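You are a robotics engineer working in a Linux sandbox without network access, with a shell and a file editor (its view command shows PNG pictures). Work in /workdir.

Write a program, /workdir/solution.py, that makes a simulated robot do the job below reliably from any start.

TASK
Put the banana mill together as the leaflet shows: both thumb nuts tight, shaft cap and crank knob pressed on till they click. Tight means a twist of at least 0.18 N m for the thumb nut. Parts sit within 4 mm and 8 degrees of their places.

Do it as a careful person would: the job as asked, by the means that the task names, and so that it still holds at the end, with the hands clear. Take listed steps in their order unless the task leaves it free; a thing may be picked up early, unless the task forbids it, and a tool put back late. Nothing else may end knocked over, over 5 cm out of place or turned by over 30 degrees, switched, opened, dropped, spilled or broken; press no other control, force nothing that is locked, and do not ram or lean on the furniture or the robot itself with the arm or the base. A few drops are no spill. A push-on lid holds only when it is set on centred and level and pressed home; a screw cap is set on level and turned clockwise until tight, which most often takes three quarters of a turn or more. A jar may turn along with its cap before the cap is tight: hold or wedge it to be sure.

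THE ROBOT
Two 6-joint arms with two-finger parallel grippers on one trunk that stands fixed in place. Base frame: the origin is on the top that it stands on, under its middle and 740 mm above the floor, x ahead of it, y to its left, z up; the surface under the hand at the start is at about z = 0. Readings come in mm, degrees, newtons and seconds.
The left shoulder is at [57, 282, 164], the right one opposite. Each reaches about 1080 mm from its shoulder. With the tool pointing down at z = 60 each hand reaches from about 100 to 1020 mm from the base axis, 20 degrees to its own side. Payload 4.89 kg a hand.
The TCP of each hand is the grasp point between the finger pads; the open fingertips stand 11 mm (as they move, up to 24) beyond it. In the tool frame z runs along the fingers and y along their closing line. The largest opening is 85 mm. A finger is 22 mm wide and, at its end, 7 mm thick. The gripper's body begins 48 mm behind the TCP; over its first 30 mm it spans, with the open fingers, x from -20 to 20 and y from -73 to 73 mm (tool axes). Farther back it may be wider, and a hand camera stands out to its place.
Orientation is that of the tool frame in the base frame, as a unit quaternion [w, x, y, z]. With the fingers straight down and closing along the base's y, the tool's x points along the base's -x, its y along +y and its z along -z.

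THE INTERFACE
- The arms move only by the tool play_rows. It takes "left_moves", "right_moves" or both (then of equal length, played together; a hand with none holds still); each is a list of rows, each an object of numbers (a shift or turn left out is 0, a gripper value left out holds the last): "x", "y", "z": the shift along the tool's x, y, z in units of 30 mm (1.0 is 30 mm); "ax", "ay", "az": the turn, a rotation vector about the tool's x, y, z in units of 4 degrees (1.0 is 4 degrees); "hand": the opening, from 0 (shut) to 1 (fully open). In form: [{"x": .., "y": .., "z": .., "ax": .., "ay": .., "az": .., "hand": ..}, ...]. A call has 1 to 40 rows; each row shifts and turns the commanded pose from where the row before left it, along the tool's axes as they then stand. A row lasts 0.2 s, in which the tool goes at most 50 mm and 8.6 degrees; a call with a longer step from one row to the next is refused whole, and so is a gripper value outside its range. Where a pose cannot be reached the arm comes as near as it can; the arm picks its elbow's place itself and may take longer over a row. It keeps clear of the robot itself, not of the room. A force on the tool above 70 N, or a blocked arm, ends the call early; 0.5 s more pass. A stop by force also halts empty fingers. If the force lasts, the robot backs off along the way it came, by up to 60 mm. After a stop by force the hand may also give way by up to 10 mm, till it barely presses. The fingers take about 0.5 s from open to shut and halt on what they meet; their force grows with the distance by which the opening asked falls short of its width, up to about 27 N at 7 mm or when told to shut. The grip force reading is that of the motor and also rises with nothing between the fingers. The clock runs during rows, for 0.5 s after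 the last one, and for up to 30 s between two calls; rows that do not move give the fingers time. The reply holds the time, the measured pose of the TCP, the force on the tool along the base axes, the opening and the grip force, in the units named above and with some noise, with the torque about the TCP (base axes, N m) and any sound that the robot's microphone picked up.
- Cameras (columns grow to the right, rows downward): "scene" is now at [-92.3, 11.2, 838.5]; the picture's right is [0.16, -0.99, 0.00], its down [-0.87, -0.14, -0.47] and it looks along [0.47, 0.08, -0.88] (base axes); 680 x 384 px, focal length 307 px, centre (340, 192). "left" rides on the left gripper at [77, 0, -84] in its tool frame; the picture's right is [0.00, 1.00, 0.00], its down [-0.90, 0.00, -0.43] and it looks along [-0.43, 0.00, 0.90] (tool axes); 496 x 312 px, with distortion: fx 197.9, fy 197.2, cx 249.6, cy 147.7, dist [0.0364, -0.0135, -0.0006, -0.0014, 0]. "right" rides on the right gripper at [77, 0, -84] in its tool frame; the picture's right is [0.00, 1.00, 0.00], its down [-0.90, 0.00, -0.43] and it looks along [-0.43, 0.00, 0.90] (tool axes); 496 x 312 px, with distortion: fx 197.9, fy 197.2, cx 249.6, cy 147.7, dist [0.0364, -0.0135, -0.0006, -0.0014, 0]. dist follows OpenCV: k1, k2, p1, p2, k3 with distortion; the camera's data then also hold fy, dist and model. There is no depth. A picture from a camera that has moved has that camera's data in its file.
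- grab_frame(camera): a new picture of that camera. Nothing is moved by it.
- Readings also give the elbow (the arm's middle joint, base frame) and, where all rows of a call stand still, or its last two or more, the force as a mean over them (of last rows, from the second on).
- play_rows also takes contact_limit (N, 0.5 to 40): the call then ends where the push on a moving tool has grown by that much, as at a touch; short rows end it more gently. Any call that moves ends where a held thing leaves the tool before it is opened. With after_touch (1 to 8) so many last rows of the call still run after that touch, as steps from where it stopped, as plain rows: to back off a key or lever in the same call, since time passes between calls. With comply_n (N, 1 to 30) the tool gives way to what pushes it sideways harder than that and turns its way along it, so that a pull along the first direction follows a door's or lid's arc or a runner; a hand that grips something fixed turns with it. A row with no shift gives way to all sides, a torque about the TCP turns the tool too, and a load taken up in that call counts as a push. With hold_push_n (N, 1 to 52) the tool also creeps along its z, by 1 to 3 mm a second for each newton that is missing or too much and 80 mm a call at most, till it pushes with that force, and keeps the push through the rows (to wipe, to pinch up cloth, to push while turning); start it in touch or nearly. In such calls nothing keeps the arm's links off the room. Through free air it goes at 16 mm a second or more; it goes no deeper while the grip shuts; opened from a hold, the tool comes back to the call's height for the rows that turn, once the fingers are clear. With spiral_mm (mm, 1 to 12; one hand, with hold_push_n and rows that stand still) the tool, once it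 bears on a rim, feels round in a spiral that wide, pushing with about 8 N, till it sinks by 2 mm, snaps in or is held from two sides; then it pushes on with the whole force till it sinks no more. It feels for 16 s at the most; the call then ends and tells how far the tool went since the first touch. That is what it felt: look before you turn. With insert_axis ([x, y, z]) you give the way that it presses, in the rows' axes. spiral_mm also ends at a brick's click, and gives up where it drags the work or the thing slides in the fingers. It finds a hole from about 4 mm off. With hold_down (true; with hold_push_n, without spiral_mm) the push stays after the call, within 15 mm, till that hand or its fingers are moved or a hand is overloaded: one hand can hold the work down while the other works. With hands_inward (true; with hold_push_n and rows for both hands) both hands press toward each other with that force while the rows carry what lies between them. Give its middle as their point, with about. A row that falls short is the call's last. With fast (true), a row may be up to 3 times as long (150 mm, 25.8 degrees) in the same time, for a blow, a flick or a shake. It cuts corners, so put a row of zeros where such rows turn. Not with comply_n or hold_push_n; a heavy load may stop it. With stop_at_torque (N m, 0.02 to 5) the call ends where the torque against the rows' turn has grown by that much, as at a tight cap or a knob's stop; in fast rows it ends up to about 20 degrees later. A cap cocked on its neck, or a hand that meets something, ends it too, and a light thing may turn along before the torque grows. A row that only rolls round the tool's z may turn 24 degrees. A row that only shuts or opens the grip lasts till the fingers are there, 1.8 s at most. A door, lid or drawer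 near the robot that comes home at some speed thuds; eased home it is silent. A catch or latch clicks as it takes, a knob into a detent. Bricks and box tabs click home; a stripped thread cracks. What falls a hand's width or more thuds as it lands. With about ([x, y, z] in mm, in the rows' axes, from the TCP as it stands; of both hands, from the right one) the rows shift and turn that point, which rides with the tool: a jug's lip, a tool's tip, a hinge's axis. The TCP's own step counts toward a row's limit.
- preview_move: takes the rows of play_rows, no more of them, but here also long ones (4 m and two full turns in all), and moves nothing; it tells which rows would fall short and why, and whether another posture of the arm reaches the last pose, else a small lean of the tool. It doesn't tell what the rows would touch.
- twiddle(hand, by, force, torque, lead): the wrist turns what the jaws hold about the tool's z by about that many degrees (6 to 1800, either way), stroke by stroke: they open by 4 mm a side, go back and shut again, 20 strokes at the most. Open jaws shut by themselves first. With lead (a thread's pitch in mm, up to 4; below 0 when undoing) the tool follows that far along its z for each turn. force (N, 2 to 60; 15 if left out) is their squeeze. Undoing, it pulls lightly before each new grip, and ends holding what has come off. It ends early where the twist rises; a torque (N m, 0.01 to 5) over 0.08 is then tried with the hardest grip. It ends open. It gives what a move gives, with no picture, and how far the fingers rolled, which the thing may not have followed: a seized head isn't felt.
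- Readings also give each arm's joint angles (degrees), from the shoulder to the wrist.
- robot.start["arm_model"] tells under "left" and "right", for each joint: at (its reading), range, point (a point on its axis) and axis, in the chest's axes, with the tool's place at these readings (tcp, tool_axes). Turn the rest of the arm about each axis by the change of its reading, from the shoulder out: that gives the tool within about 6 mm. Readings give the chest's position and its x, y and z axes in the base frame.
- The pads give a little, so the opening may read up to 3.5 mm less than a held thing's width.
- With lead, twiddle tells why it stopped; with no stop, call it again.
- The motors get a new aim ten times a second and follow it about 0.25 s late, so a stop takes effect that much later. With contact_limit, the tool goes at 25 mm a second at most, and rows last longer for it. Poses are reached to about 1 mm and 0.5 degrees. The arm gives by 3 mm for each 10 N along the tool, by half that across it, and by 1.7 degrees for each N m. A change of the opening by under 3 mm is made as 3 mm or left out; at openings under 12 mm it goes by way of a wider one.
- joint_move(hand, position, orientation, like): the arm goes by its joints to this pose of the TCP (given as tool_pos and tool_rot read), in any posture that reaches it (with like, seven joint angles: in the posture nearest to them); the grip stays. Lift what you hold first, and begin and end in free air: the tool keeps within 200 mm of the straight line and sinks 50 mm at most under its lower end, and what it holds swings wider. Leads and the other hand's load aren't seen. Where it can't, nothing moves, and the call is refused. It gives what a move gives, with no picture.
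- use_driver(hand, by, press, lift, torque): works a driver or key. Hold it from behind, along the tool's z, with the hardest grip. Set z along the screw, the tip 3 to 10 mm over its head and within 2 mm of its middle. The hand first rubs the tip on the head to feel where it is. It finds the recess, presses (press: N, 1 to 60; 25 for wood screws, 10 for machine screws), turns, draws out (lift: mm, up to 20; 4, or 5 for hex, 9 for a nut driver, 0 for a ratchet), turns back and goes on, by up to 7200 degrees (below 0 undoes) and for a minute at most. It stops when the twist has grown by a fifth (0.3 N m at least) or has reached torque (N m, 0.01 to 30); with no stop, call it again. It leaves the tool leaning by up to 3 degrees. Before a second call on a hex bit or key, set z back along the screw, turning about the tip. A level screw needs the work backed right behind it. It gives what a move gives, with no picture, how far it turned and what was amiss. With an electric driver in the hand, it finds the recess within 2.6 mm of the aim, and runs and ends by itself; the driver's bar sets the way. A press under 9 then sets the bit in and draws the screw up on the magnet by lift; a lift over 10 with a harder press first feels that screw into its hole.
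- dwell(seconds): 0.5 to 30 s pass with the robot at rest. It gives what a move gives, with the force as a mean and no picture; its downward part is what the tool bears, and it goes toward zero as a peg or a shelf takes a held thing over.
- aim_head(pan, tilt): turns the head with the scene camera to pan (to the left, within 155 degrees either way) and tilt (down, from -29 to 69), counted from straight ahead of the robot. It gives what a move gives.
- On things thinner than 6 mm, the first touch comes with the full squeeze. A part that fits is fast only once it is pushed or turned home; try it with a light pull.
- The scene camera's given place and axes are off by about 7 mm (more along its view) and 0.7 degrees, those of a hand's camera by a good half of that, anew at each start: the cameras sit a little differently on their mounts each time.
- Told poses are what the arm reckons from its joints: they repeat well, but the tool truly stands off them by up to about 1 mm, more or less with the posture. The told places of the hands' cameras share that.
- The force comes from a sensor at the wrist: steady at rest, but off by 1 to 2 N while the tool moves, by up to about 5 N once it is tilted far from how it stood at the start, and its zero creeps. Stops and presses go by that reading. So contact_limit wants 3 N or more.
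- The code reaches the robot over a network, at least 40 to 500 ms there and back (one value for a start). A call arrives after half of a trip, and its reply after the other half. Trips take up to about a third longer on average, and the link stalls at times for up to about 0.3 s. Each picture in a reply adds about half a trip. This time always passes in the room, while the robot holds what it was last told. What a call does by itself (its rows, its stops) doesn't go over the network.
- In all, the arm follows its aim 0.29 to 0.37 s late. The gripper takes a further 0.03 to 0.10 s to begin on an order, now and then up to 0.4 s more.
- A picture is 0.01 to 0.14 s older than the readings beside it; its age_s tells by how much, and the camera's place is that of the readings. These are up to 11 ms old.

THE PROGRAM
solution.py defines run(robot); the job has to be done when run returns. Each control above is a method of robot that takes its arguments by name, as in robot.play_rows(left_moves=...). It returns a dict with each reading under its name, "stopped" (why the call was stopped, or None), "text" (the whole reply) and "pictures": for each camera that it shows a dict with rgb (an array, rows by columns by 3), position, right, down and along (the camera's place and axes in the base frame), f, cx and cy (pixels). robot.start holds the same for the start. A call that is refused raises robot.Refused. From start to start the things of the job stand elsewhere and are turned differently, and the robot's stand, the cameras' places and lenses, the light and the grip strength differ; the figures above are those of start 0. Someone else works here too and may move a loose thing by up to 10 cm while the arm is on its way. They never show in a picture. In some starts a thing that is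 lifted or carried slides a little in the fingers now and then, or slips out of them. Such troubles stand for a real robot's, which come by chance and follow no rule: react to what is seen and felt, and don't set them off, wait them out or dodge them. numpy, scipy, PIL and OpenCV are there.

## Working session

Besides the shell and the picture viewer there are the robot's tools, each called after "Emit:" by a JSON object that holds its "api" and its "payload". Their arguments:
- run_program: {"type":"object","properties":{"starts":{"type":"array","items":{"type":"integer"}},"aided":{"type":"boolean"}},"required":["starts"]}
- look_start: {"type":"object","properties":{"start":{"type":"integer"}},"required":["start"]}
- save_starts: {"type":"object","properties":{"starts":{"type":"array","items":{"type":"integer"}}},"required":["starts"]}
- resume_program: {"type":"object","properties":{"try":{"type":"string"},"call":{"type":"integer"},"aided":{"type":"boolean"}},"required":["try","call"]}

Start 0 reads:
time_s: 0.0
left_tool_pos: [487.3, 277.9, 304.6]
left_tool_rot: [0.0, 0.0, 1.0, 0.0]
left_force: [0.0, 0.0, 0.0]
left_moment: [0.0, 0.0, 0.0]
left_width: 85.2
left_gripper_force: 0.0
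left_joint angles: [1.1, -8.1, 0.0, 103.7, 95.6, 90.0, 1.1]
left_elbow: [0.1, 413.9, 585.1]
right_tool_pos: [551.8, -103.2, 272.3]
right_tool_rot: [0.0, 0.0, 1.0, 0.0]
right_force: [0.0, 0.0, 0.0]
right_moment: [0.0, 0.0, 0.0]
right_width: 85.2
right_gripper_force: 0.1
right_joint angles: [19.6, 11.3, 0.0, 88.5, 99.8, 90.0, 19.5]
right_elbow: [136.1, -386.0, 580.8]
chest position: [-0.1, -0.2, 164.1]
chest axes: [[1.0, 0.0, 0.0], [0.0, 1.0, 0.0], [0.0, 0.0, 1.0]]
head pan, tilt: [9.4, 61.7]
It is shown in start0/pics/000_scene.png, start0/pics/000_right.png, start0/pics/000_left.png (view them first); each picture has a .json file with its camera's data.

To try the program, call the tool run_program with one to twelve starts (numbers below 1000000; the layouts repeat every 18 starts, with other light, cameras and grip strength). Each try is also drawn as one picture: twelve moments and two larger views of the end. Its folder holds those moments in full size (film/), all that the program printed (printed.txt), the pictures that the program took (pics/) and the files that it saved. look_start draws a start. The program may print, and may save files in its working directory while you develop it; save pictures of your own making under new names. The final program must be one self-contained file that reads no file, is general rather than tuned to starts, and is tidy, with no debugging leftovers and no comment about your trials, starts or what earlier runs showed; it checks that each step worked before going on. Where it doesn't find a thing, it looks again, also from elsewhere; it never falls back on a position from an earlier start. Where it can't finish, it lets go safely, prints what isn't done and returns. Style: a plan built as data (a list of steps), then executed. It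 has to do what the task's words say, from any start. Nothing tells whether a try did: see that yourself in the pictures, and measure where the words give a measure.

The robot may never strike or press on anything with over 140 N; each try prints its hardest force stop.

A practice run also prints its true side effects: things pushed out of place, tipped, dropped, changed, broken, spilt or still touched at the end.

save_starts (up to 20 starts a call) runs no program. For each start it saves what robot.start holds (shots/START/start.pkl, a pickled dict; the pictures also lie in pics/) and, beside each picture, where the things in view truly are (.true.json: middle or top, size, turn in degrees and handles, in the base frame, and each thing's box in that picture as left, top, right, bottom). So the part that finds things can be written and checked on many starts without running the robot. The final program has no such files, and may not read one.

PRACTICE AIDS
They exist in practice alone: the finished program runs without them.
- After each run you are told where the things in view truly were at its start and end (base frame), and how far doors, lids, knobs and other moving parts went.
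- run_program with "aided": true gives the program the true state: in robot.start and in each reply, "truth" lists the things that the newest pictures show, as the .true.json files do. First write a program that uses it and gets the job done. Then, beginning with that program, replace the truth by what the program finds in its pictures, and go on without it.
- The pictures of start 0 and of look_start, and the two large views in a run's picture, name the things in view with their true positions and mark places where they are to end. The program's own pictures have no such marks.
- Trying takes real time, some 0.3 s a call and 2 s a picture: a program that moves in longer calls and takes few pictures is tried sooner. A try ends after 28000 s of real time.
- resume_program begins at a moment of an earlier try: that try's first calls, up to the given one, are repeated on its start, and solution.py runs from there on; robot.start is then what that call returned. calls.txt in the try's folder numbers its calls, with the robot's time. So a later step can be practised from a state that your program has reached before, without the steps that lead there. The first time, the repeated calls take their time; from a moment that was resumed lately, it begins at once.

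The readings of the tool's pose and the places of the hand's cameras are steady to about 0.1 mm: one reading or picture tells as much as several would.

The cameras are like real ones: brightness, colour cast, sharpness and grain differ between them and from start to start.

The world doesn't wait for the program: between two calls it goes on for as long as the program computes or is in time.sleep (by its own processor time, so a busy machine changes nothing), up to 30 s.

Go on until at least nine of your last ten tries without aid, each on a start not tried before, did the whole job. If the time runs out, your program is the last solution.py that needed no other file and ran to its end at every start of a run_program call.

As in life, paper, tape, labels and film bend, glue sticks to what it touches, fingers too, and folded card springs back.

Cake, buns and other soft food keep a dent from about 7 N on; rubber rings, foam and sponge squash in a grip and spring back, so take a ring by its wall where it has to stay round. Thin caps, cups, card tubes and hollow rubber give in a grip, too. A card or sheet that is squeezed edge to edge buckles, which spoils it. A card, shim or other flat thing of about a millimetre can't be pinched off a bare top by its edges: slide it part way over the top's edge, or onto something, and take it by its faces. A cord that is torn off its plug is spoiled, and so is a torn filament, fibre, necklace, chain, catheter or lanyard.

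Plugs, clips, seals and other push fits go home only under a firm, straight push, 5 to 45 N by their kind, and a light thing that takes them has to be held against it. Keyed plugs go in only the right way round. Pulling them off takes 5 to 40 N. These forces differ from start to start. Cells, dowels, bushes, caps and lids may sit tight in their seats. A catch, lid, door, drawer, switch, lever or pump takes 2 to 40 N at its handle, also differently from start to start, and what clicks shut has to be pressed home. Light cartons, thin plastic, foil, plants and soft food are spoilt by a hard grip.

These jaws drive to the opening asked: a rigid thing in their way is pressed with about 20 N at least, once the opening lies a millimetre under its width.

```bash
cd /workdir; ls -laR . | head -50; for f in start0/pics/*.json; do echo $f; cat $f; echo; done; nproc; free -g; python3 -c "import cv2, scipy, numpy; print(cv2.__version__, scipy.__version__, numpy.__version__)"; pip list 2>/dev/null
```

```text
.:
total 16
drwxr-xr-x  4 agent agent 4096 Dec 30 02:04 .
drwxr-xr-x 22 root  root  4096 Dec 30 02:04 ..
drwxr-xr-x  2 agent agent 4096 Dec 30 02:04 pics
drwxr-xr-x  3 agent agent 4096 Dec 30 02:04 start0

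./pics:
total 8
drwxr-xr-x 2 agent agent 4096 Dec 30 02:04 .
drwxr-xr-x 4 agent agent 4096 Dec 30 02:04 ..

./start0:
total 12
drwxr-xr-x 3 agent agent 4096 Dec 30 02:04 .
drwxr-xr-x 4 agent agent 4096 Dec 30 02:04 ..
drwxr-xr-x 2 agent agent 4096 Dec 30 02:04 pics

./start0/pics:
total 844
drwxr-xr-x 2 agent agent   4096 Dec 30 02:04 .
drwxr-xr-x 3 agent agent   4096 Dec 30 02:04 ..
-rw-r--r-- 1 agent agent    273 Jan  1  1970 000_left.json
-rw-r--r-- 1 agent agent 229073 Jan  1  1970 000_left.png
-rw-r--r-- 1 agent agent    269 Jan  1  1970 000_right.json
-rw-r--r-- 1 agent agent 230810 Jan  1  1970 000_right.png
-rw-r--r-- 1 agent agent    193 Jan  1  1970 000_scene.json
-rw-r--r-- 1 agent agent 377973 Jan  1  1970 000_scene.png
start0/pics/000_left.json
{"position": [410.7, 278.1, 389.4], "right": [0.0003, 1.0, -0.0008], "down": [0.9033, 0.0001, 0.4291], "along": [0.4291, -0.0009, -0.9033], "f": 197.9, "cx": 249.6, "cy": 147.7, "fy": 197.2, "dist": [0.0364, -0.0135, -0.0006, -0.0014, 0], "model": "radial", "age_s": 0.031}
start0/pics/000_right.json
{"position": [475.3, -102.5, 356.2], "right": [0.0, 1.0, -0.0001], "down": [0.903, 0.0001, 0.4297], "along": [0.4297, -0.0002, -0.903], "f": 197.9, "cx": 249.6, "cy": 147.7, "fy": 197.2, "dist": [0.0364, -0.0135, -0.0006, -0.0014, 0], "model": "radial", "age_s": 0.042}
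start0/pics/000_scene.json
{"position": [-92.3, 11.2, 838.5], "right": [0.1625, -0.9867, 0.0], "down": [-0.8684, -0.143, -0.4748], "along": [0.4685, 0.0772, -0.8801], "f": 306.7, "cx": 340.0, "cy": 192.0, "age_s": 0.024}
2
               total        used        free      shared  buff/cache   available
Mem:               3           0           3           0           0           3
Swap:              0           0           0
4.12.0 1.16.1 2.3.5
```

View /workdir/start0/pics/000_scene.png

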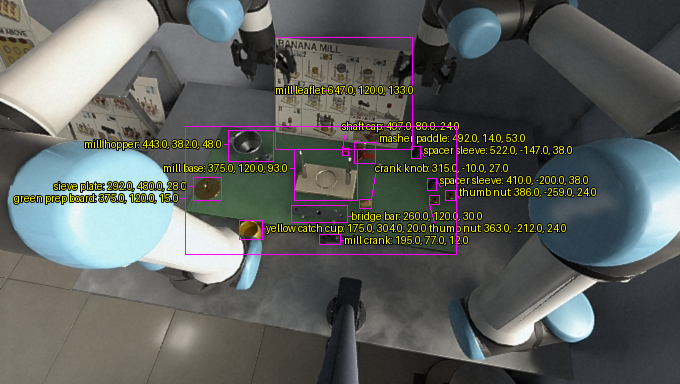

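View /workdir/start0/pics/000_right.png

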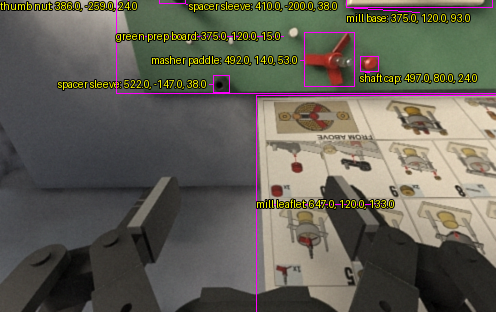

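View /workdir/start0/pics/000_left.png

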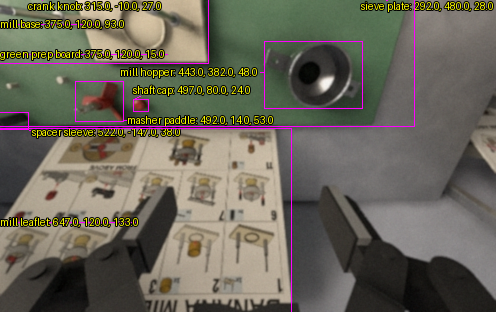

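Emit:
{"api": "save_starts", "payload": {"starts": [0,1,2,3,4,5,6,7,8,9,10,11,12,13,14,15,16,17]}}

```text
shots/0: start.pkl, pics/000_scene.true.json, pics/000_right.true.json, pics/000_left.true.json
shots/1: start.pkl, pics/000_scene.true.json, pics/000_right.true.json, pics/000_left.true.json
shots/2: start.pkl, pics/000_scene.true.json, pics/000_right.true.json, pics/000_left.true.json
shots/3: start.pkl, pics/000_scene.true.json, pics/000_right.true.json, pics/000_left.true.json
shots/4: start.pkl, pics/000_scene.true.json, pics/000_right.true.json, pics/000_left.true.json
shots/5: start.pkl, pics/000_scene.true.json, pics/000_right.true.json, pics/000_left.true.json
shots/6: start.pkl, pics/000_scene.true.json, pics/000_right.true.json, pics/000_left.true.json
shots/7: start.pkl, pics/000_scene.true.json, pics/000_right.true.json, pics/000_left.true.json
shots/8: start.pkl, pics/000_scene.true.json, pics/000_right.true.json, pics/000_left.true.json
shots/9: start.pkl, pics/000_scene.true.json, pics/000_right.true.json, pics/000_left.true.json
shots/10: start.pkl, pics/000_scene.true.json, pics/000_right.true.json, pics/000_left.true.json
shots/11: start.pkl, pics/000_scene.true.json, pics/000_right.true.json, pics/000_left.true.json
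shots/12: start.pkl, pics/000_scene.true.json, pics/000_right.true.json, pics/000_left.true.json
shots/13: start.pkl, pics/000_scene.true.json, pics/000_right.true.json, pics/000_left.true.json
shots/14: start.pkl, pics/000_scene.true.json, pics/000_right.true.json, pics/000_left.true.json
shots/15: start.pkl, pics/000_scene.true.json, pics/000_right.true.json, pics/000_left.true.json
shots/16: start.pkl, pics/000_scene.true.json, pics/000_right.true.json, pics/000_left.true.json
shots/17: start.pkl, pics/000_scene.true.json, pics/000_right.true.json, pics/000_left.true.json
```

```bash
cd /workdir; ls shots/0 shots/0/pics; cat shots/0/pics/000_scene.true.json; python3 -c "
import pickle
d=pickle.load(open('shots/0/start.pkl','rb'))
for k,v in d.items():
    if k=='pictures':
        for c,p in v.items(): print(c,{a:(b if a!='rgb' else b.shape) for a,b in p.items()})
    else: print(k,':',v)
"
```

```text
shots/0:
pics
start.pkl

shots/0/pics:
000_left.json
000_left.png
000_left.true.json
000_right.json
000_right.png
000_right.true.json
000_scene.json
000_scene.png
000_scene.true.json
{"time_s": 0.0, "things": [{"name": "yellow catch cup", "centre": [175.0, 304.0, 20.0], "size": [56.0, 56.0, 40.0], "yaw": 131.0, "tilt": 0, "foot_top_z": [0.0, 40.0], "box": [239, 220, 262, 239]}, {"name": "mill hopper", "centre": [443.0, 382.0, 48.0], "size": [162.0, 91.0, 64.0], "yaw": -109.0, "tilt": 0, "foot_top_z": [16.0, 80.0], "box": [228, 130, 273, 161]}, {"name": "sieve plate", "centre": [292.0, 480.0, 28.0], "size": [83.0, 83.0, 24.0], "yaw": 73.0, "tilt": 0, "foot_top_z": [16.0, 40.0], "box": [193, 177, 221, 200]}, {"name": "masher paddle", "centre": [492.0, 14.0, 53.0], "size": [65.0, 75.0, 74.0], "yaw": -93.0, "tilt": 0, "foot_top_z": [16.0, 90.0], "box": [354, 142, 375, 163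]}, {"name": "spacer sleeve", "centre": [522.0, -147.0, 38.0], "size": [18.0, 18.0, 43.0], "yaw": 131.0, "tilt": 0, "foot_top_z": [16.0, 59.0], "box": [411, 146, 420, 158]}, {"name": "spacer sleeve", "centre": [410.0, -200.0, 38.0], "size": [18.0, 18.0, 43.0], "yaw": -175.0, "tilt": 0, "foot_top_z": [16.0, 59.0], "box": [427, 178, 436, 190]}, {"name": "bridge bar", "centre": [260.0, 120.0, 30.0], "size": [164.0, 26.0, 8.0], "yaw": -90.0, "tilt": 0, "foot_top_z": [26.0, 34.0], "box": [291, 205, 347, 222]}, {"name": "mill crank", "centre": [195.0, 77.0, 12.0], "size": [58.0, 25.0, 24.0], "yaw": -84.0, "tilt": 0, "foot_top_z": [0.0, 24.0], "box": [319, 234, 340, 244]}, {"name": "thumb nut", "centre": [386.0, -259.0, 24.0], "size": [27.0, 27.0, 15.0], "yaw": -164.0, "tilt": 0, "foot_top_z": [16.0, 31.0], "box": [445, 190, 455, 200]}, {"name": "thumb nut", "centre": [363.0, -212.0, 24.0], "size": [27.0, 27.0, 15.0], "yaw": -112.0, "tilt": 0, "foot_top_z": [16.0, 31.0], "box": [429, 195, 439, 204]}, {"name": "shaft cap", "centre": [497.0, 80.0, 24.0], "size": [19.0, 19.0, 16.0], "yaw": -16.0, "tilt": 0, "foot_top_z": [16.0, 32.0], "box": [342, 148, 348, 155]}, {"name": "crank knob", "centre": [315.0, -10.0, 27.0], "size": [23.0, 23.0, 32.0], "yaw": 113.0, "tilt": 87, "foot_top_z": [15.0, 39.0], "box": [359, 199, 371, 208]}, {"name": "mill leaflet", "centre": [647.0, 120.0, 133.0], "size": [420.0, 193.0, 265.0], "yaw": -90.0, "tilt": 0, "foot_top_z": [0.0, 265.0], "box": [275, 37, 412, 149]}, {"name": "mill base", "centre": [375.0, 120.0, 93.0], "size": [180.0, 100.0, 154.0], "yaw": -90.0, "tilt": 0, "foot_top_z": [16.0, 170.0], "box": [294, 149, 357, 200]}, {"name": "green prep board", "centre": [375.0, 120.0, 15.0], "size": [800.0, 330.0, 30.0], "yaw": -90.0, "tilt": 0, "foot_top_z":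 [0.0, 30.0], "box": [185, 126, 456, 254]}]}stopped : None
text : time_s: 0.0
left_tool_pos: [487.3, 277.9, 304.6]
left_tool_rot: [0.0, 0.0, 1.0, 0.0]
left_force: [0.0, 0.0, 0.0]
left_moment: [0.0, 0.0, 0.0]
left_width: 85.2
left_gripper_force: 0.0
left_joint angles: [1.1, -8.1, 0.0, 103.7, 95.6, 90.0, 1.1]
left_elbow: [0.1, 413.9, 585.1]
right_tool_pos: [551.8, -103.2, 272.3]
right_tool_rot: [0.0, 0.0, 1.0, 0.0]
right_force: [0.0, 0.0, 0.0]
right_moment: [0.0, 0.0, 0.0]
right_width: 85.2
right_gripper_force: 0.1
right_joint angles: [19.6, 11.3, 0.0, 88.5, 99.8, 90.0, 19.5]
right_elbow: [136.1, -386.0, 580.8]
chest position: [-0.1, -0.2, 164.1]
chest axes: [[1.0, 0.0, 0.0], [0.0, 1.0, 0.0], [0.0, 0.0, 1.0]]
head pan, tilt: [9.4, 61.7]
time_s : 0.0
left_tool_pos : [487.3, 277.9, 304.6]
left_tool_rot : [0.0, 0.0, 1.0, 0.0]
left_force : [0.0, 0.0, 0.0]
left_moment : [0.0, 0.0, 0.0]
left_width : 85.2
left_gripper_force : 0.0
left_joint angles : [1.1, -8.1, 0.0, 103.7, 95.6, 90.0, 1.1]
left_elbow : [0.1, 413.9, 585.1]
right_tool_pos : [551.8, -103.2, 272.3]
right_tool_rot : [0.0, 0.0, 1.0, 0.0]
right_force : [0.0, 0.0, 0.0]
right_moment : [0.0, 0.0, 0.0]
right_width : 85.2
right_gripper_force : 0.1
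right_joint angles : [19.6, 11.3, 0.0, 88.5, 99.8, 90.0, 19.5]
right_elbow : [136.1, -386.0, 580.8]
chest position : [-0.1, -0.2, 164.1]
chest axes : [[1.0, 0.0, 0.0], [0.0, 1.0, 0.0], [0.0, 0.0, 1.0]]
head pan, tilt : [9.4, 61.7]
scene {'position': array([-92.3,  11.2, 838.5]), 'right': array([ 0.1625, -0.9867,  0.    ]), 'down': array([-0.8684, -0.143 , -0.4748]), 'along': array([ 0.4685,  0.0772, -0.8801]), 'f': 306.7, 'cx': 340.0, 'cy': 192.0, 'age_s': 0.024, 'rgb': (384, 680, 3)}
right {'position': array([ 475.3, -102.5,  356.2]), 'right': array([ 0.e+00,  1.e+00, -1.e-04]), 'down': array([9.030e-01, 1.000e-04, 4.297e-01]), 'along': array([ 4.297e-01, -2.000e-04, -9.030e-01]), 'f': 197.9, 'cx': 249.6, 'cy': 147.7, 'fy': 197.2, 'dist': array([ 0.0364, -0.0135, -0.0006, -0.0014,  0.    ]), 'model': 'radial', 'age_s': 0.042, 'rgb': (312, 496, 3)}
left {'position': array([410.7, 278.1, 389.4]), 'right': array([ 3.e-04,  1.e+00, -8.e-04]), 'down': array([9.033e-01, 1.000e-04, 4.291e-01]), 'along': array([ 4.291e-01, -9.000e-04, -9.033e-01]), 'f': 197.9, 'cx': 249.6, 'cy': 147.7, 'fy': 197.2, 'dist': array([ 0.0364, -0.0135, -0.0006, -0.0014,  0.    ]), 'model': 'radial', 'age_s': 0.031, 'rgb': (312, 496, 3)}
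arm_model : {'left': {'at': [1.09, -8.14, 0.0, 103.75, 95.61, 89.99, 1.07], 'range': [[-170.0, 170.0], [-95.0, 112.0], [0.0, 0.0], [2.0, 164.0], [-66.0, 273.0], [-170.0, 170.0], [-175.0, 175.0]], 'point': [[60.0, 420.0, 0.0], [57.4, 282.0, 0.0], [57.4, 282.0, 0.0], [-0.3, 414.1, 420.8], [389.8, 406.8, 382.4], [387.4, 279.8, 382.4], [487.4, 277.9, 282.4]], 'axis': [[0.0, 0.0, -1.0], [0.0189, 0.9998, 0.0], [0.0, 0.0, 0.0], [0.0189, 0.9998, 0.0], [-0.0189, -0.9998, 0.0], [0.9998, -0.0189, 0.0001], [-0.0001, 0.0001, 1.0]], 'slides': [False, False, False, False, False, False, False], 'tcp': [487.4, 277.9, 140.4], 'tool_axes': [[-1.0, 0.0003, -0.0001], [0.0003, 1.0, -0.0001], [0.0001, -0.0001, -1.0]]}, 'right': {'at': [19.56, 11.26, 0.0, 88.51, 99.82, 89.99, 19.54], 'range': [[-170.0, 170.0], [-95.0, 112.0], [0.0, 0.0], [2.0, 164.0], [-66.0, 273.0], [-170.0, 170.0], [-175.0, 175.0]], 'point': [[60.0, -420.0, 0.0], [13.8, -290.0, 0.0], [13.8, -290.0, 0.0], [135.8, -385.6, 416.9], [499.9, -256.3, 350.3], [457.3, -136.6, 350.3], [551.6, -103.1, 250.4]], 'axis': [[0.0, 0.0, 1.0], [-0.3348, 0.9423, 0.0], [0.0, 0.0, 0.0], [-0.3348, 0.9423, 0.0], [0.3348, -0.9423, 0.0], [-0.9423, -0.3348, -0.0008], [0.0007, 0.0004, -1.0]], 'slides': [False, False, False, False, False, False, False], 'tcp': [551.7, -103.0, 108.4], 'tool_axes': [[-1.0, -0.0004, -0.0007], [-0.0004, 1.0, 0.0004], [0.0007, 0.0004, -1.0]]}}
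```

```bash
cd /workdir; python3 -c "
import json,pickle
for s in range(18):
    d=json.load(open(f'shots/{s}/pics/000_scene.true.json'))
    st=pickle.load(open(f'shots/{s}/start.pkl','rb'))
    print('---',s, st['left_tool_pos'], st['right_tool_pos'], st['head pan, tilt'], st['chest position'], st['pictures']['scene']['position'], st['pictures']['scene']['f'])
    for t in d['things']:
        print('  ',t['name'].ljust(18),t['centre'],t['size'],t['yaw'],t['tilt'],t['foot_top_z'], {k:v for k,v in t.items() if k not in ('name','centre','size','yaw','tilt','foot_top_z','box')} or '')
" > all_truth.txt; head -130 all_truth.txt
python3 -c "
from PIL import Image
W=Image.new('RGB',(680*3,384*3))
for k in range(2):
  for i in range(9):
    W.paste(Image.open(f'shots/{i+9*k}/pics/000_scene.png'),((i%3)*680,(i//3)*384))
  W.save(f'pics/scenes{k}.png')
"
```

```text
--- 0 [487.3, 277.9, 304.6] [551.8, -103.2, 272.3] [9.4, 61.7] [-0.1, -0.2, 164.1] [-92.3  11.2 838.5] 306.7
   yellow catch cup   [175.0, 304.0, 20.0] [56.0, 56.0, 40.0] 131.0 0 [0.0, 40.0] 
   mill hopper        [443.0, 382.0, 48.0] [162.0, 91.0, 64.0] -109.0 0 [16.0, 80.0] 
   sieve plate        [292.0, 480.0, 28.0] [83.0, 83.0, 24.0] 73.0 0 [16.0, 40.0] 
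   masher paddle      [492.0, 14.0, 53.0] [65.0, 75.0, 74.0] -93.0 0 [16.0, 90.0] 
   spacer sleeve      [522.0, -147.0, 38.0] [18.0, 18.0, 43.0] 131.0 0 [16.0, 59.0] 
   spacer sleeve      [410.0, -200.0, 38.0] [18.0, 18.0, 43.0] -175.0 0 [16.0, 59.0] 
   bridge bar         [260.0, 120.0, 30.0] [164.0, 26.0, 8.0] -90.0 0 [26.0, 34.0] 
   mill crank         [195.0, 77.0, 12.0] [58.0, 25.0, 24.0] -84.0 0 [0.0, 24.0] 
   thumb nut          [386.0, -259.0, 24.0] [27.0, 27.0, 15.0] -164.0 0 [16.0, 31.0] 
   thumb nut          [363.0, -212.0, 24.0] [27.0, 27.0, 15.0] -112.0 0 [16.0, 31.0] 
   shaft cap          [497.0, 80.0, 24.0] [19.0, 19.0, 16.0] -16.0 0 [16.0, 32.0] 
   crank knob         [315.0, -10.0, 27.0] [23.0, 23.0, 32.0] 113.0 87 [15.0, 39.0] 
   mill leaflet       [647.0, 120.0, 133.0] [420.0, 193.0, 265.0] -90.0 0 [0.0, 265.0] 
   mill base          [375.0, 120.0, 93.0] [180.0, 100.0, 154.0] -90.0 0 [16.0, 170.0] 
   green prep board   [375.0, 120.0, 15.0] [800.0, 330.0, 30.0] -90.0 0 [0.0, 30.0] 
--- 1 [616.8, 89.4, 286.3] [613.0, -468.3, 305.5] [-12.4, 56.0] [0.2, 0.0, 164.2] [-86.2 -16.3 845.7] 260.1
   yellow catch cup   [161.0, 90.0, 20.0] [56.0, 56.0, 40.0] 167.0 0 [0.0, 40.0] 
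   mill hopper        [417.0, 340.0, 48.0] [162.0, 91.0, 64.0] 68.0 0 [16.0, 80.0] 
   sieve plate        [250.0, 279.0, 28.0] [83.0, 83.0, 24.0] 21.0 0 [16.0, 40.0] 
   masher paddle      [418.0, -132.0, 53.0] [65.0, 75.0, 74.0] -33.0 0 [16.0, 90.0] 
   spacer sleeve      [415.0, -217.0, 38.0] [18.0, 18.0, 43.0] -122.0 0 [16.0, 59.0] 
   spacer sleeve      [527.0, -339.0, 38.0] [18.0, 18.0, 43.0] 172.0 0 [16.0, 59.0] 
   bridge bar         [260.0, 20.0, 30.0] [164.0, 26.0, 8.0] -90.0 0 [26.0, 34.0] 
   mill crank         [289.0, -211.0, 28.0] [58.0, 25.0, 24.0] 30.0 0 [16.0, 40.0] 
   thumb nut          [340.0, -330.0, 24.0] [27.0, 27.0, 15.0] 128.0 0 [16.0, 31.0] 
   thumb nut          [472.0, -396.0, 13.0] [27.0, 27.0, 15.0] 2.0 90 [-3.0, 30.0] 
   crank knob         [217.0, -206.0, 27.0] [23.0, 23.0, 32.0] 14.0 87 [15.0, 39.0] 
   mill leaflet       [647.0, 20.0, 133.0] [420.0, 193.0, 265.0] -90.0 0 [0.0, 265.0] 
   mill base          [375.0, 20.0, 93.0] [180.0, 100.0, 154.0] -90.0 0 [16.0, 170.0] 
   green prep board   [375.0, 20.0, 15.0] [800.0, 330.0, 30.0] -90.0 0 [0.0, 30.0] 
--- 2 [598.4, 311.4, 293.0] [468.2, -80.0, 366.2] [6.3, 62.7] [0.2, 0.0, 164.0] [-93.1   7.3 837.3] 302.6
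   yellow catch cup   [162.0, 257.0, 20.0] [56.0, 56.0, 40.0] -120.0 0 [0.0, 40.0] 
   mill hopper        [448.0, 426.0, 48.0] [162.0, 91.0, 64.0] -95.0 0 [16.0, 80.0] 
   sieve plate        [311.0, 300.0, 28.0] [83.0, 83.0, 24.0] 119.0 0 [16.0, 40.0] 
   masher paddle      [489.0, -4.0, 53.0] [65.0, 75.0, 74.0] 96.0 0 [16.0, 90.0] 
   spacer sleeve      [526.0, -259.0, 38.0] [18.0, 18.0, 43.0] -2.0 0 [16.0, 59.0] 
   spacer sleeve      [417.0, -242.0, 38.0] [18.0, 18.0, 43.0] -118.0 0 [16.0, 59.0] 
   bridge bar         [260.0, 120.0, 30.0] [164.0, 26.0, 8.0] -90.0 0 [26.0, 34.0] 
   mill crank         [175.0, 181.0, 10.0] [58.0, 25.0, 24.0] -118.0 90 [-5.0, 26.0] 
   thumb nut          [334.0, -158.0, 24.0] [27.0, 27.0, 15.0] 138.0 0 [16.0, 31.0] 
   thumb nut          [510.0, -196.0, 24.0] [27.0, 27.0, 15.0] -101.0 0 [16.0, 31.0] 
   shaft cap          [490.0, -94.0, 24.0] [19.0, 19.0, 16.0] 165.0 0 [16.0, 32.0] 
   crank knob         [166.0, -111.0, 11.0] [23.0, 23.0, 32.0] -65.0 85 [-6.0, 27.0] 
   mill leaflet       [647.0, 120.0, 133.0] [420.0, 193.0, 265.0] -90.0 0 [0.0, 265.0] 
   mill base          [375.0, 120.0, 93.0] [180.0, 100.0, 154.0] -90.0 0 [16.0, 170.0] 
   green prep board   [375.0, 120.0, 15.0] [800.0, 330.0, 30.0] -90.0 0 [0.0, 30.0] 
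--- 3 [576.7, 433.3, 290.5] [556.1, -74.7, 332.6] [28.2, 55.1] [0.0, 0.1, 164.1] [-92.4  36.2 846.8] 309.6
   mill hopper        [461.0, 497.0, 48.0] [162.0, 91.0, 64.0] 60.0 0 [16.0, 80.0] 
   masher paddle      [436.0, 15.0, 53.0] [65.0, 75.0, 74.0] 81.0 0 [16.0, 90.0] 
   spacer sleeve      [447.0, -193.0, 38.0] [18.0, 18.0, 43.0] -97.0 0 [16.0, 59.0] 
   spacer sleeve      [533.0, -114.0, 38.0] [18.0, 18.0, 43.0] -121.0 0 [16.0, 59.0] 
   bridge bar         [260.0, 170.0, 30.0] [164.0, 26.0, 8.0] -90.0 0 [26.0, 34.0] 
   mill crank         [192.0, 192.0, 21.0] [58.0, 25.0, 24.0] -139.0 23 [-1.0, 44.0] 
   thumb nut          [374.0, -191.0, 24.0] [27.0, 27.0, 15.0] -66.0 0 [16.0, 31.0] 
   thumb nut          [501.0, -72.0, 24.0] [27.0, 27.0, 15.0] 81.0 0 [16.0, 31.0] 
   shaft cap          [457.0, 216.0, 24.0] [19.0, 19.0, 16.0] -105.0 0 [16.0, 32.0] 
   crank knob         [280.0, -201.0, 27.0] [23.0, 23.0, 32.0] 131.0 85 [10.0, 43.0] 
   mill leaflet       [647.0, 170.0, 133.0] [420.0, 193.0, 265.0] -90.0 0 [0.0, 265.0] 
   mill base          [375.0, 170.0, 93.0] [180.0, 100.0, 154.0] -90.0 0 [16.0, 170.0] 
   green prep board   [375.0, 170.0, 15.0] [800.0, 330.0, 30.0] -90.0 0 [0.0, 30.0] 
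--- 4 [676.6, 404.4, 269.9] [627.6, -212.8, 283.0] [27.1, 57.3] [0.1, -0.1, 164.0] [-94.1  33.7 843.8] 299.0
   yellow catch cup   [193.0, 259.0, 30.0] [56.0, 56.0, 40.0] -59.0 28 [-6.0, 66.0] 
   mill hopper        [453.0, 398.0, 48.0] [162.0, 91.0, 64.0] 117.0 0 [16.0, 80.0] 
   masher paddle      [420.0, -49.0, 53.0] [65.0, 75.0, 74.0] -88.0 0 [16.0, 90.0] 
   spacer sleeve      [524.0, -212.0, 38.0] [18.0, 18.0, 43.0] 79.0 0 [16.0, 59.0] 
   spacer sleeve      [428.0, -229.0, 38.0] [18.0, 18.0, 43.0] 0.0 0 [16.0, 59.0] 
   bridge bar         [260.0, 120.0, 30.0] [164.0, 26.0, 8.0] -90.0 0 [26.0, 34.0] 
   mill crank         [173.0, -125.0, 10.0] [58.0, 25.0, 24.0] 122.0 90 [-5.0, 26.0] 
   thumb nut          [347.0, -273.0, 24.0] [27.0, 27.0, 15.0] -179.0 0 [16.0, 31.0] 
   thumb nut          [330.0, -230.0, 24.0] [27.0, 27.0, 15.0] -174.0 0 [16.0, 31.0] 
   shaft cap          [472.0, 62.0, 24.0] [19.0, 19.0, 16.0] -162.0 0 [16.0, 32.0] 
   crank knob         [259.0, -108.0, 27.0] [23.0, 23.0, 32.0] -17.0 85 [10.0, 43.0] 
   mill leaflet       [647.0, 120.0, 133.0] [420.0, 193.0, 265.0] -90.0 0 [0.0, 265.0] 
--- 5 [553.2, 275.5, 274.7] [502.1, -250.3, 362.1] [3.5, 62.2] [-0.1, -0.0, 164.0] [-92.1   4.1 837.9] 282.7
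   yellow catch cup   [173.0, 57.0, 20.0] [56.0, 56.0, 40.0] 159.0 0 [0.0, 40.0] 
   mill hopper        [440.0, 355.0, 48.0] [162.0, 91.0, 64.0] 7.0 0 [16.0, 80.0] 
   sieve plate        [247.0, 346.0, 28.0] [83.0, 83.0, 24.0] 25.0 0 [16.0, 40.0] 
   masher paddle      [484.0, 0.0, 53.0] [65.0, 75.0, 74.0] 67.0 0 [16.0, 90.0] 
   spacer sleeve      [428.0, -188.0, 38.0] [18.0, 18.0, 43.0] 144.0 0 [16.0, 59.0] 
   spacer sleeve      [360.0, -267.0, 38.0] [18.0, 18.0, 43.0] 58.0 0 [16.0, 59.0] 
   bridge bar         [260.0, 70.0, 30.0] [164.0, 26.0, 8.0] -90.0 0 [26.0, 34.0] 
   mill crank         [231.0, -214.0, 28.0] [58.0, 25.0, 24.0] 50.0 0 [16.0, 40.0] 
   thumb nut          [488.0, -312.0, 24.0] [27.0, 27.0, 15.0] -110.0 0 [16.0, 31.0] 
   thumb nut          [363.0, -217.0, 24.0] [27.0, 27.0, 15.0] 37.0 0 [16.0, 31.0] 
   shaft cap          [466.0, 206.0, 24.0] [19.0, 19.0, 16.0] 130.0 0 [16.0, 32.0] 
   crank knob         [298.0, -169.0, 27.0] [23.0, 23.0, 32.0] -176.0 87 [15.0, 39.0] 
   mill leaflet       [647.0, 70.0, 133.0] [420.0, 193.0, 265.0] -90.0 0 [0.0, 265.0] 
   mill base          [375.0, 70.0, 93.0] [180.0, 100.0, 154.0] -90.0 0 [16.0, 170.0] 
   green prep board   [375.0, 70.0, 15.0] [800.0, 330.0, 30.0] -90.0 0 [0.0, 30.0] 
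--- 6 [486.2, 280.2, 331.9] [589.1, -183.5, 301.7] [18.1, 55.6] [0.2, -0.2, 163.8] [-87.5  23.7 845.8] 258.1
   yellow catch cup   [221.0, 253.0, 36.0] [56.0, 56.0, 40.0] 148.0 0 [16.0, 56.0] 
   mill hopper        [435.0, 350.0, 48.0] [162.0, 91.0, 64.0] -90.0 0 [16.0, 80.0] 
   sieve plate        [308.0, 446.0, 28.0] [83.0, 83.0, 24.0] -175.0 0 [16.0, 40.0] 
   masher paddle      [478.0, 124.0, 53.0] [65.0, 75.0, 74.0] -167.0 0 [16.0, 90.0] 
   spacer sleeve      [355.0, -253.0, 38.0] [18.0, 18.0, 43.0] -136.0 0 [16.0, 59.0] 
   spacer sleeve      [510.0, -159.0, 38.0] [18.0, 18.0, 43.0] -64.0 0 [16.0, 59.0] 
   bridge bar         [260.0, 120.0, 30.0] [164.0, 26.0, 8.0] -90.0 0 [26.0, 34.0] 
   mill crank         [187.0, 160.0, 12.0] [58.0, 25.0, 24.0] -84.0 0 [0.0, 24.0] 
   thumb nut          [337.0, -133.0, 24.0] [27.0, 27.0, 15.0] 46.0 0 [16.0, 31.0] 
   thumb nut          [462.0, -266.0, 24.0] [27.0, 27.0, 15.0] 43.0 0 [16.0, 31.0] 
   shaft cap          [337.0, 256.0, 24.0] [19.0, 19.0, 16.0] -37.0 0 [16.0, 32.0] 
   crank knob         [231.0, -179.0, 27.0] [23.0, 23.0, 32.0] -168.0 87 [15.0, 39.0] 
   mill leaflet       [647.0, 120.0, 133.0] [420.0, 193.0, 265.0] -90.0 0 [0.0, 265.0] 
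   mill base          [375.0, 120.0, 93.0] [180.0, 100.0, 154.0] -90.0 0 [16.0, 170.0] 
   green prep board   [375.0, 120.0, 15.0] [800.0, 330.0, 30.0] -90.0 0 [0.0, 30.0] 
--- 7 [540.9, 150.8, 360.5] [498.5, -344.1, 263.8] [10.2, 63.3] [-0.0, -0.1, 164.1] [-94.6  11.8 836.6] 246.9
   yellow catch cup   [115.0, -8.0, 20.0] [56.0, 56.0, 40.0] -18.0 0 [0.0, 40.0] 
   mill hopper        [388.0, 331.0, 48.0] [162.0, 91.0, 64.0] 158.0 0 [16.0, 80.0] 
   sieve plate        [117.0, 205.0, 12.0] [83.0, 83.0, 24.0] 113.0 0 [0.0, 24.0] 
   masher paddle      [442.0, -11.0, 53.0] [65.0, 75.0, 74.0] 103.0 0 [16.0, 90.0] 
   spacer sleeve      [276.0, -305.0, 38.0] [18.0, 18.0, 43.0] 9.0 0 [16.0, 59.0] 
   spacer sleeve      [384.0, -160.0, 38.0] [18.0, 18.0, 43.0] 103.0 0 [16.0, 59.0] 
   bridge bar         [210.0, 70.0, 30.0] [164.0, 26.0, 8.0] -90.0 0 [26.0, 34.0] 
   mill crank         [254.0, -189.0, 28.0] [58.0, 25.0, 24.0] 167.0 0 [16.0, 40.0] 
   thumb nut          [447.0, -194.0, 24.0] [27.0, 27.0, 15.0] -127.0 0 [16.0, 31.0] 
   thumb nut          [347.0, -346.0, 14.0] [27.0, 27.0, 15.0] -3.0 90 [-3.0, 30.0] 
   shaft cap          [462.0, 140.0, 24.0] [19.0, 19.0, 16.0] 27.0 0 [16.0, 32.0] 
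   crank knob         [248.0, -247.0, 27.0] [23.0, 23.0, 32.0] -147.0 87 [15.0, 39.0] 
   mill leaflet       [597.0, 70.0, 133.0] [420.0, 193.0, 265.0] -90.0 0 [0.0, 265.0] 
   mill base          [325.0, 70.0, 93.0] [180.0, 100.0, 154.0] -90.0 0 [16.0, 170.0] 
   green prep board   [325.0, 70.0, 15.0] [800.0, 330.0, 30.0] -90.0 0 [0.0, 30.0] 
--- 8 [559.2, 44.6, 288.8] [564.7, -401.4, 316.5] [-2.0, 62.3] [0.1, 0.1, 164.1] [-92.2  -2.4 837.7] 273.0
   yellow catch cup   [184.0, 36.0, 28.0] [56.0, 56.0, 40.0] 20.0 20 [-3.0, 59.0] 
   mill hopper        [466.0, 329.0, 48.0] [162.0, 91.0, 64.0] 34.0 0 [16.0, 80.0] 
   sieve plate        [203.0, 225.0, 26.0] [83.0, 83.0, 24.0] 32.0 22 [-6.0, 58.0] 
   masher paddle      [394.0, -155.0, 53.0] [65.0, 75.0, 74.0] -170.0 0 [16.0, 90.0] 
   spacer sleeve      [415.0, -333.0, 38.0] [18.0, 18.0, 43.0] -168.0 0 [16.0, 59.0] 
   spacer sleeve      [497.0, -278.0, 38.0] [18.0, 18.0, 43.0] 176.0 0 [16.0, 59.0] 
   bridge bar         [260.0, 20.0, 30.0] [164.0, 26.0, 8.0] -90.0 0 [26.0, 34.0] 
```

View /workdir/pics/scenes0.png

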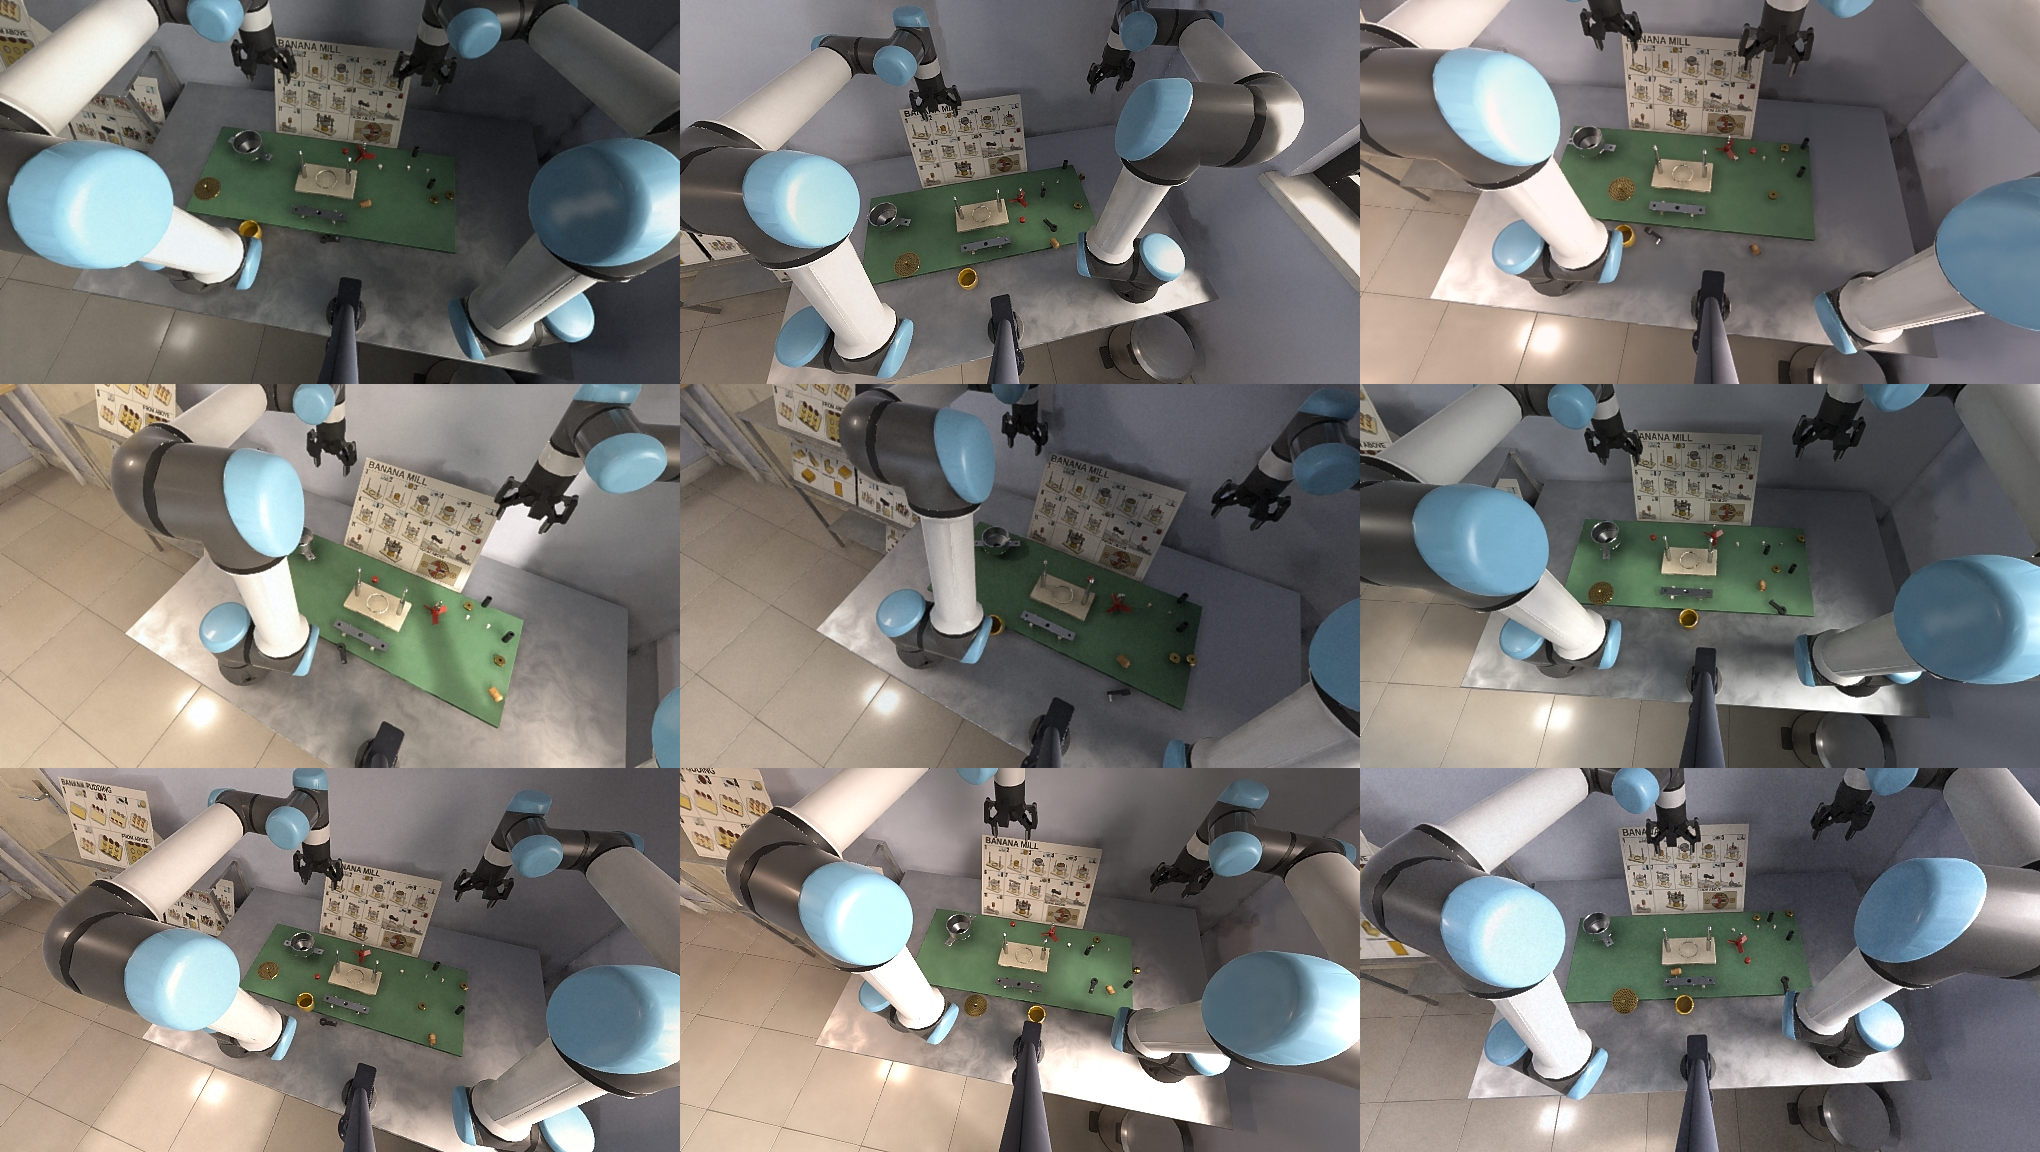

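```bash
cd /workdir; python3 -c "
import json,pickle,collections
T=collections.defaultdict(list)
for s in range(18):
    seen={}
    for c in ('scene','left','right'):
        d=json.load(open(f'shots/{s}/pics/000_{c}.true.json'))
        for t in d['things']: seen[(t['name'],tuple(t['centre']))]=t
    for (n,c),t in seen.items(): T[n].append((s,[int(x) for x in c],int(t['yaw']),t['tilt']))
for n,v in T.items():
    print(n,len(v)); print('  ','; '.join(f'{s}:{c[0]},{c[1]},{c[2]} y{y} t{t}' for s,c,y,t in v))
"

```

```text
yellow catch cup 17
   0:175,304,20 y131 t0; 1:161,90,20 y167 t0; 2:162,257,20 y-120 t0; 4:193,259,30 y-59 t28; 5:173,57,20 y159 t0; 6:221,253,36 y148 t0; 7:115,-8,20 y-18 t0; 8:184,36,28 y20 t20; 9:178,268,20 y95 t0; 10:259,252,36 y-176 t0; 11:166,234,20 y12 t0; 12:275,180,36 y-90 t0; 13:212,313,36 y-173 t0; 14:273,335,36 y-173 t0; 15:251,358,36 y140 t0; 16:313,213,36 y162 t0; 17:307,271,36 y36 t0
mill hopper 18
   0:443,382,48 y-109 t0; 1:417,340,48 y68 t0; 2:448,426,48 y-95 t0; 3:461,497,48 y60 t0; 4:453,398,48 y117 t0; 5:440,355,48 y7 t0; 6:435,350,48 y-90 t0; 7:388,331,48 y158 t0; 8:466,329,48 y34 t0; 9:462,409,48 y107 t0; 10:394,404,48 y113 t0; 11:424,381,48 y77 t0; 12:470,337,48 y-115 t0; 13:433,421,48 y88 t0; 14:401,307,48 y-84 t0; 15:433,406,48 y-173 t0; 16:470,331,48 y93 t0; 17:396,428,48 y109 t0
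sieve plate 14
   0:292,480,28 y73 t0; 1:250,279,28 y21 t0; 2:311,300,28 y119 t0; 5:247,346,28 y25 t0; 6:308,446,28 y-175 t0; 7:117,205,12 y113 t0; 8:203,225,26 y32 t22; 11:293,472,28 y27 t0; 12:268,291,28 y-166 t0; 13:309,331,28 y4 t0; 14:113,76,12 y-84 t0; 15:182,236,21 y-10 t14; 16:174,118,20 y92 t12; 17:199,382,25 y-151 t20
masher paddle 18
   0:492,14,53 y-93 t0; 1:418,-132,53 y-33 t0; 2:489,-4,53 y96 t0; 3:436,15,53 y81 t0; 4:420,-49,53 y-88 t0; 5:484,0,53 y67 t0; 6:478,124,53 y-167 t0; 7:442,-11,53 y103 t0; 8:394,-155,53 y-170 t0; 9:492,165,53 y108 t0; 10:480,-61,53 y165 t0; 11:489,127,53 y119 t0; 12:475,-194,53 y157 t0; 13:479,-1,53 y177 t0; 14:405,-146,53 y-90 t0; 15:403,-94,53 y41 t0; 16:455,-146,53 y-90 t0; 17:455,-46,53 y-90 t0
spacer sleeve 36
   0:522,-147,38 y131 t0; 0:410,-200,38 y-175 t0; 1:415,-217,38 y-122 t0; 1:527,-339,38 y172 t0; 2:526,-259,38 y-2 t0; 2:417,-242,38 y-118 t0; 3:447,-193,38 y-97 t0; 3:533,-114,38 y-121 t0; 4:524,-212,38 y79 t0; 4:428,-229,38 y0 t0; 5:428,-188,38 y144 t0; 5:360,-267,38 y58 t0; 6:355,-253,38 y-136 t0; 6:510,-159,38 y-64 t0; 7:276,-305,38 y9 t0; 7:384,-160,38 y103 t0; 8:415,-333,38 y-168 t0; 8:497,-278,38 y176 t0; 9:497,-89,38 y59 t0; 9:456,-101,38 y-54 t0; 10:485,-166,38 y93 t0; 10:351,-179,38 y159 t0; 11:453,-161,38 y-105 t0; 11:432,-265,38 y-54 t0; 12:346,-256,38 y166 t0; 12:531,-323,38 y-138 t0; 13:526,-225,38 y48 t0; 13:343,-234,38 y39 t0; 14:266,-405,8 y172 t90; 14:385,-322,38 y-4 t0; 15:387,-277,38 y-167 t0; 15:494,-111,38 y-85 t0; 16:332,-248,38 y-4 t0; 16:452,-344,38 y-167 t0; 17:394,-180,38 y45 t0; 17:413,-262,38 y-4 t0
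bridge bar 18
   0:260,120,30 y-90 t0; 1:260,20,30 y-90 t0; 2:260,120,30 y-90 t0; 3:260,170,30 y-90 t0; 4:260,120,30 y-90 t0; 5:260,70,30 y-90 t0; 6:260,120,30 y-90 t0; 7:210,70,30 y-90 t0; 8:260,20,30 y-90 t0; 9:260,170,30 y-90 t0; 10:260,120,30 y-90 t0; 11:260,120,30 y-90 t0; 12:260,20,30 y-90 t0; 13:260,120,30 y-90 t0; 14:210,20,30 y-90 t0; 15:260,120,30 y-90 t0; 16:260,20,30 y-90 t0; 17:260,120,30 y-90 t0
mill crank 18
   0:195,77,12 y-84 t0; 1:289,-211,28 y30 t0; 2:175,181,10 y-118 t90; 3:192,192,21 y-139 t23; 4:173,-125,10 y122 t90; 5:231,-214,28 y50 t0; 6:187,160,12 y-84 t0; 7:254,-189,28 y167 t0; 8:238,-290,28 y-180 t0; 9:162,127,12 y59 t0; 10:233,-205,28 y-79 t0; 11:273,-73,28 y88 t0; 12:312,-345,28 y-161 t0; 13:166,-14,12 y-11 t0; 14:172,-171,28 y155 t0; 15:213,-80,28 y-88 t0; 16:260,-195,28 y164 t0; 17:173,97,12 y-73 t0
thumb nut 36
   0:386,-259,24 y-164 t0; 0:363,-212,24 y-112 t0; 1:340,-330,24 y128 t0; 1:472,-396,13 y2 t90; 2:334,-158,24 y138 t0; 2:510,-196,24 y-101 t0; 3:374,-191,24 y-66 t0; 3:501,-72,24 y81 t0; 4:347,-273,24 y-179 t0; 4:330,-230,24 y-174 t0; 5:488,-312,24 y-110 t0; 5:363,-217,24 y37 t0; 6:337,-133,24 y46 t0; 6:462,-266,24 y43 t0; 7:447,-194,24 y-127 t0; 7:347,-346,14 y-3 t90; 8:505,-230,24 y5 t0; 8:519,-354,24 y90 t0; 9:466,-198,24 y116 t0; 9:328,-152,24 y-112 t0; 10:325,-230,24 y-92 t0; 10:493,-250,24 y-54 t0; 11:359,-167,24 y-80 t0; 11:510,-202,24 y-28 t0; 12:425,-367,24 y-158 t0; 12:519,-274,24 y72 t0; 13:527,-152,24 y60 t0; 13:332,-312,8 y-165 t180; 14:275,-266,24 y98 t0; 14:287,-334,24 y-26 t0; 15:461,-261,24 y-21 t0; 15:518,-254,24 y105 t0; 16:377,-200,24 y-100 t0; 16:437,-303,24 y146 t0; 17:458,-158,24 y17 t0; 17:474,-234,24 y-58 t0
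shaft cap 16
   0:497,80,24 y-16 t0; 2:490,-94,24 y165 t0; 3:457,216,24 y-105 t0; 4:472,62,24 y-162 t0; 5:466,206,24 y130 t0; 6:337,256,24 y-37 t0; 7:462,140,24 y27 t0; 8:331,-177,24 y6 t0; 9:336,48,24 y-62 t0; 11:481,247,24 y136 t0; 12:466,-33,24 y176 t0; 13:510,66,24 y92 t0; 14:463,-12,24 y60 t0; 15:507,223,24 y149 t0; 16:385,-123,24 y-63 t0; 17:365,-3,24 y51 t0
crank knob 18
   0:315,-10,27 y113 t87; 1:217,-206,27 y14 t87; 2:166,-111,11 y-65 t85; 3:280,-201,27 y131 t85; 4:259,-108,27 y-17 t85; 5:298,-169,27 y-176 t87; 6:231,-179,27 y-168 t87; 7:248,-247,27 y-147 t87; 8:298,62,27 y93 t87; 9:266,-76,27 y-46 t87; 10:310,-67,27 y-167 t85; 11:144,-182,11 y144 t85; 12:307,-184,27 y-116 t87; 13:189,49,11 y40 t87; 14:259,-176,27 y-144 t85; 15:314,-185,27 y-150 t85; 16:219,-126,27 y-41 t85; 17:238,-111,27 y-26 t87
mill leaflet 18
   0:647,120,133 y-90 t0; 1:647,20,133 y-90 t0; 2:647,120,133 y-90 t0; 3:647,170,133 y-90 t0; 4:647,120,133 y-90 t0; 5:647,70,133 y-90 t0; 6:647,120,133 y-90 t0; 7:597,70,133 y-90 t0; 8:647,20,133 y-90 t0; 9:647,170,133 y-90 t0; 10:647,120,133 y-90 t0; 11:647,120,133 y-90 t0; 12:647,20,133 y-90 t0; 13:647,120,133 y-90 t0; 14:597,20,133 y-90 t0; 15:647,120,133 y-90 t0; 16:647,20,133 y-90 t0; 17:647,120,133 y-90 t0
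mill base 16
   0:375,120,93 y-90 t0; 1:375,20,93 y-90 t0; 2:375,120,93 y-90 t0; 3:375,170,93 y-90 t0; 5:375,70,93 y-90 t0; 6:375,120,93 y-90 t0; 7:325,70,93 y-90 t0; 8:375,20,93 y-90 t0; 9:375,170,93 y-90 t0; 11:375,120,93 y-90 t0; 12:375,20,93 y-90 t0; 13:375,120,93 y-90 t0; 14:325,20,93 y-90 t0; 15:375,120,93 y-90 t0; 16:375,20,93 y-90 t0; 17:375,120,93 y-90 t0
green prep board 15
   0:375,120,15 y-90 t0; 1:375,20,15 y-90 t0; 2:375,120,15 y-90 t0; 3:375,170,15 y-90 t0; 5:375,70,15 y-90 t0; 6:375,120,15 y-90 t0; 7:325,70,15 y-90 t0; 8:375,20,15 y-90 t0; 9:375,170,15 y-90 t0; 11:375,120,15 y-90 t0; 12:375,20,15 y-90 t0; 13:375,120,15 y-90 t0; 15:375,120,15 y-90 t0; 16:375,20,15 y-90 t0; 17:375,120,15 y-90 t0
```

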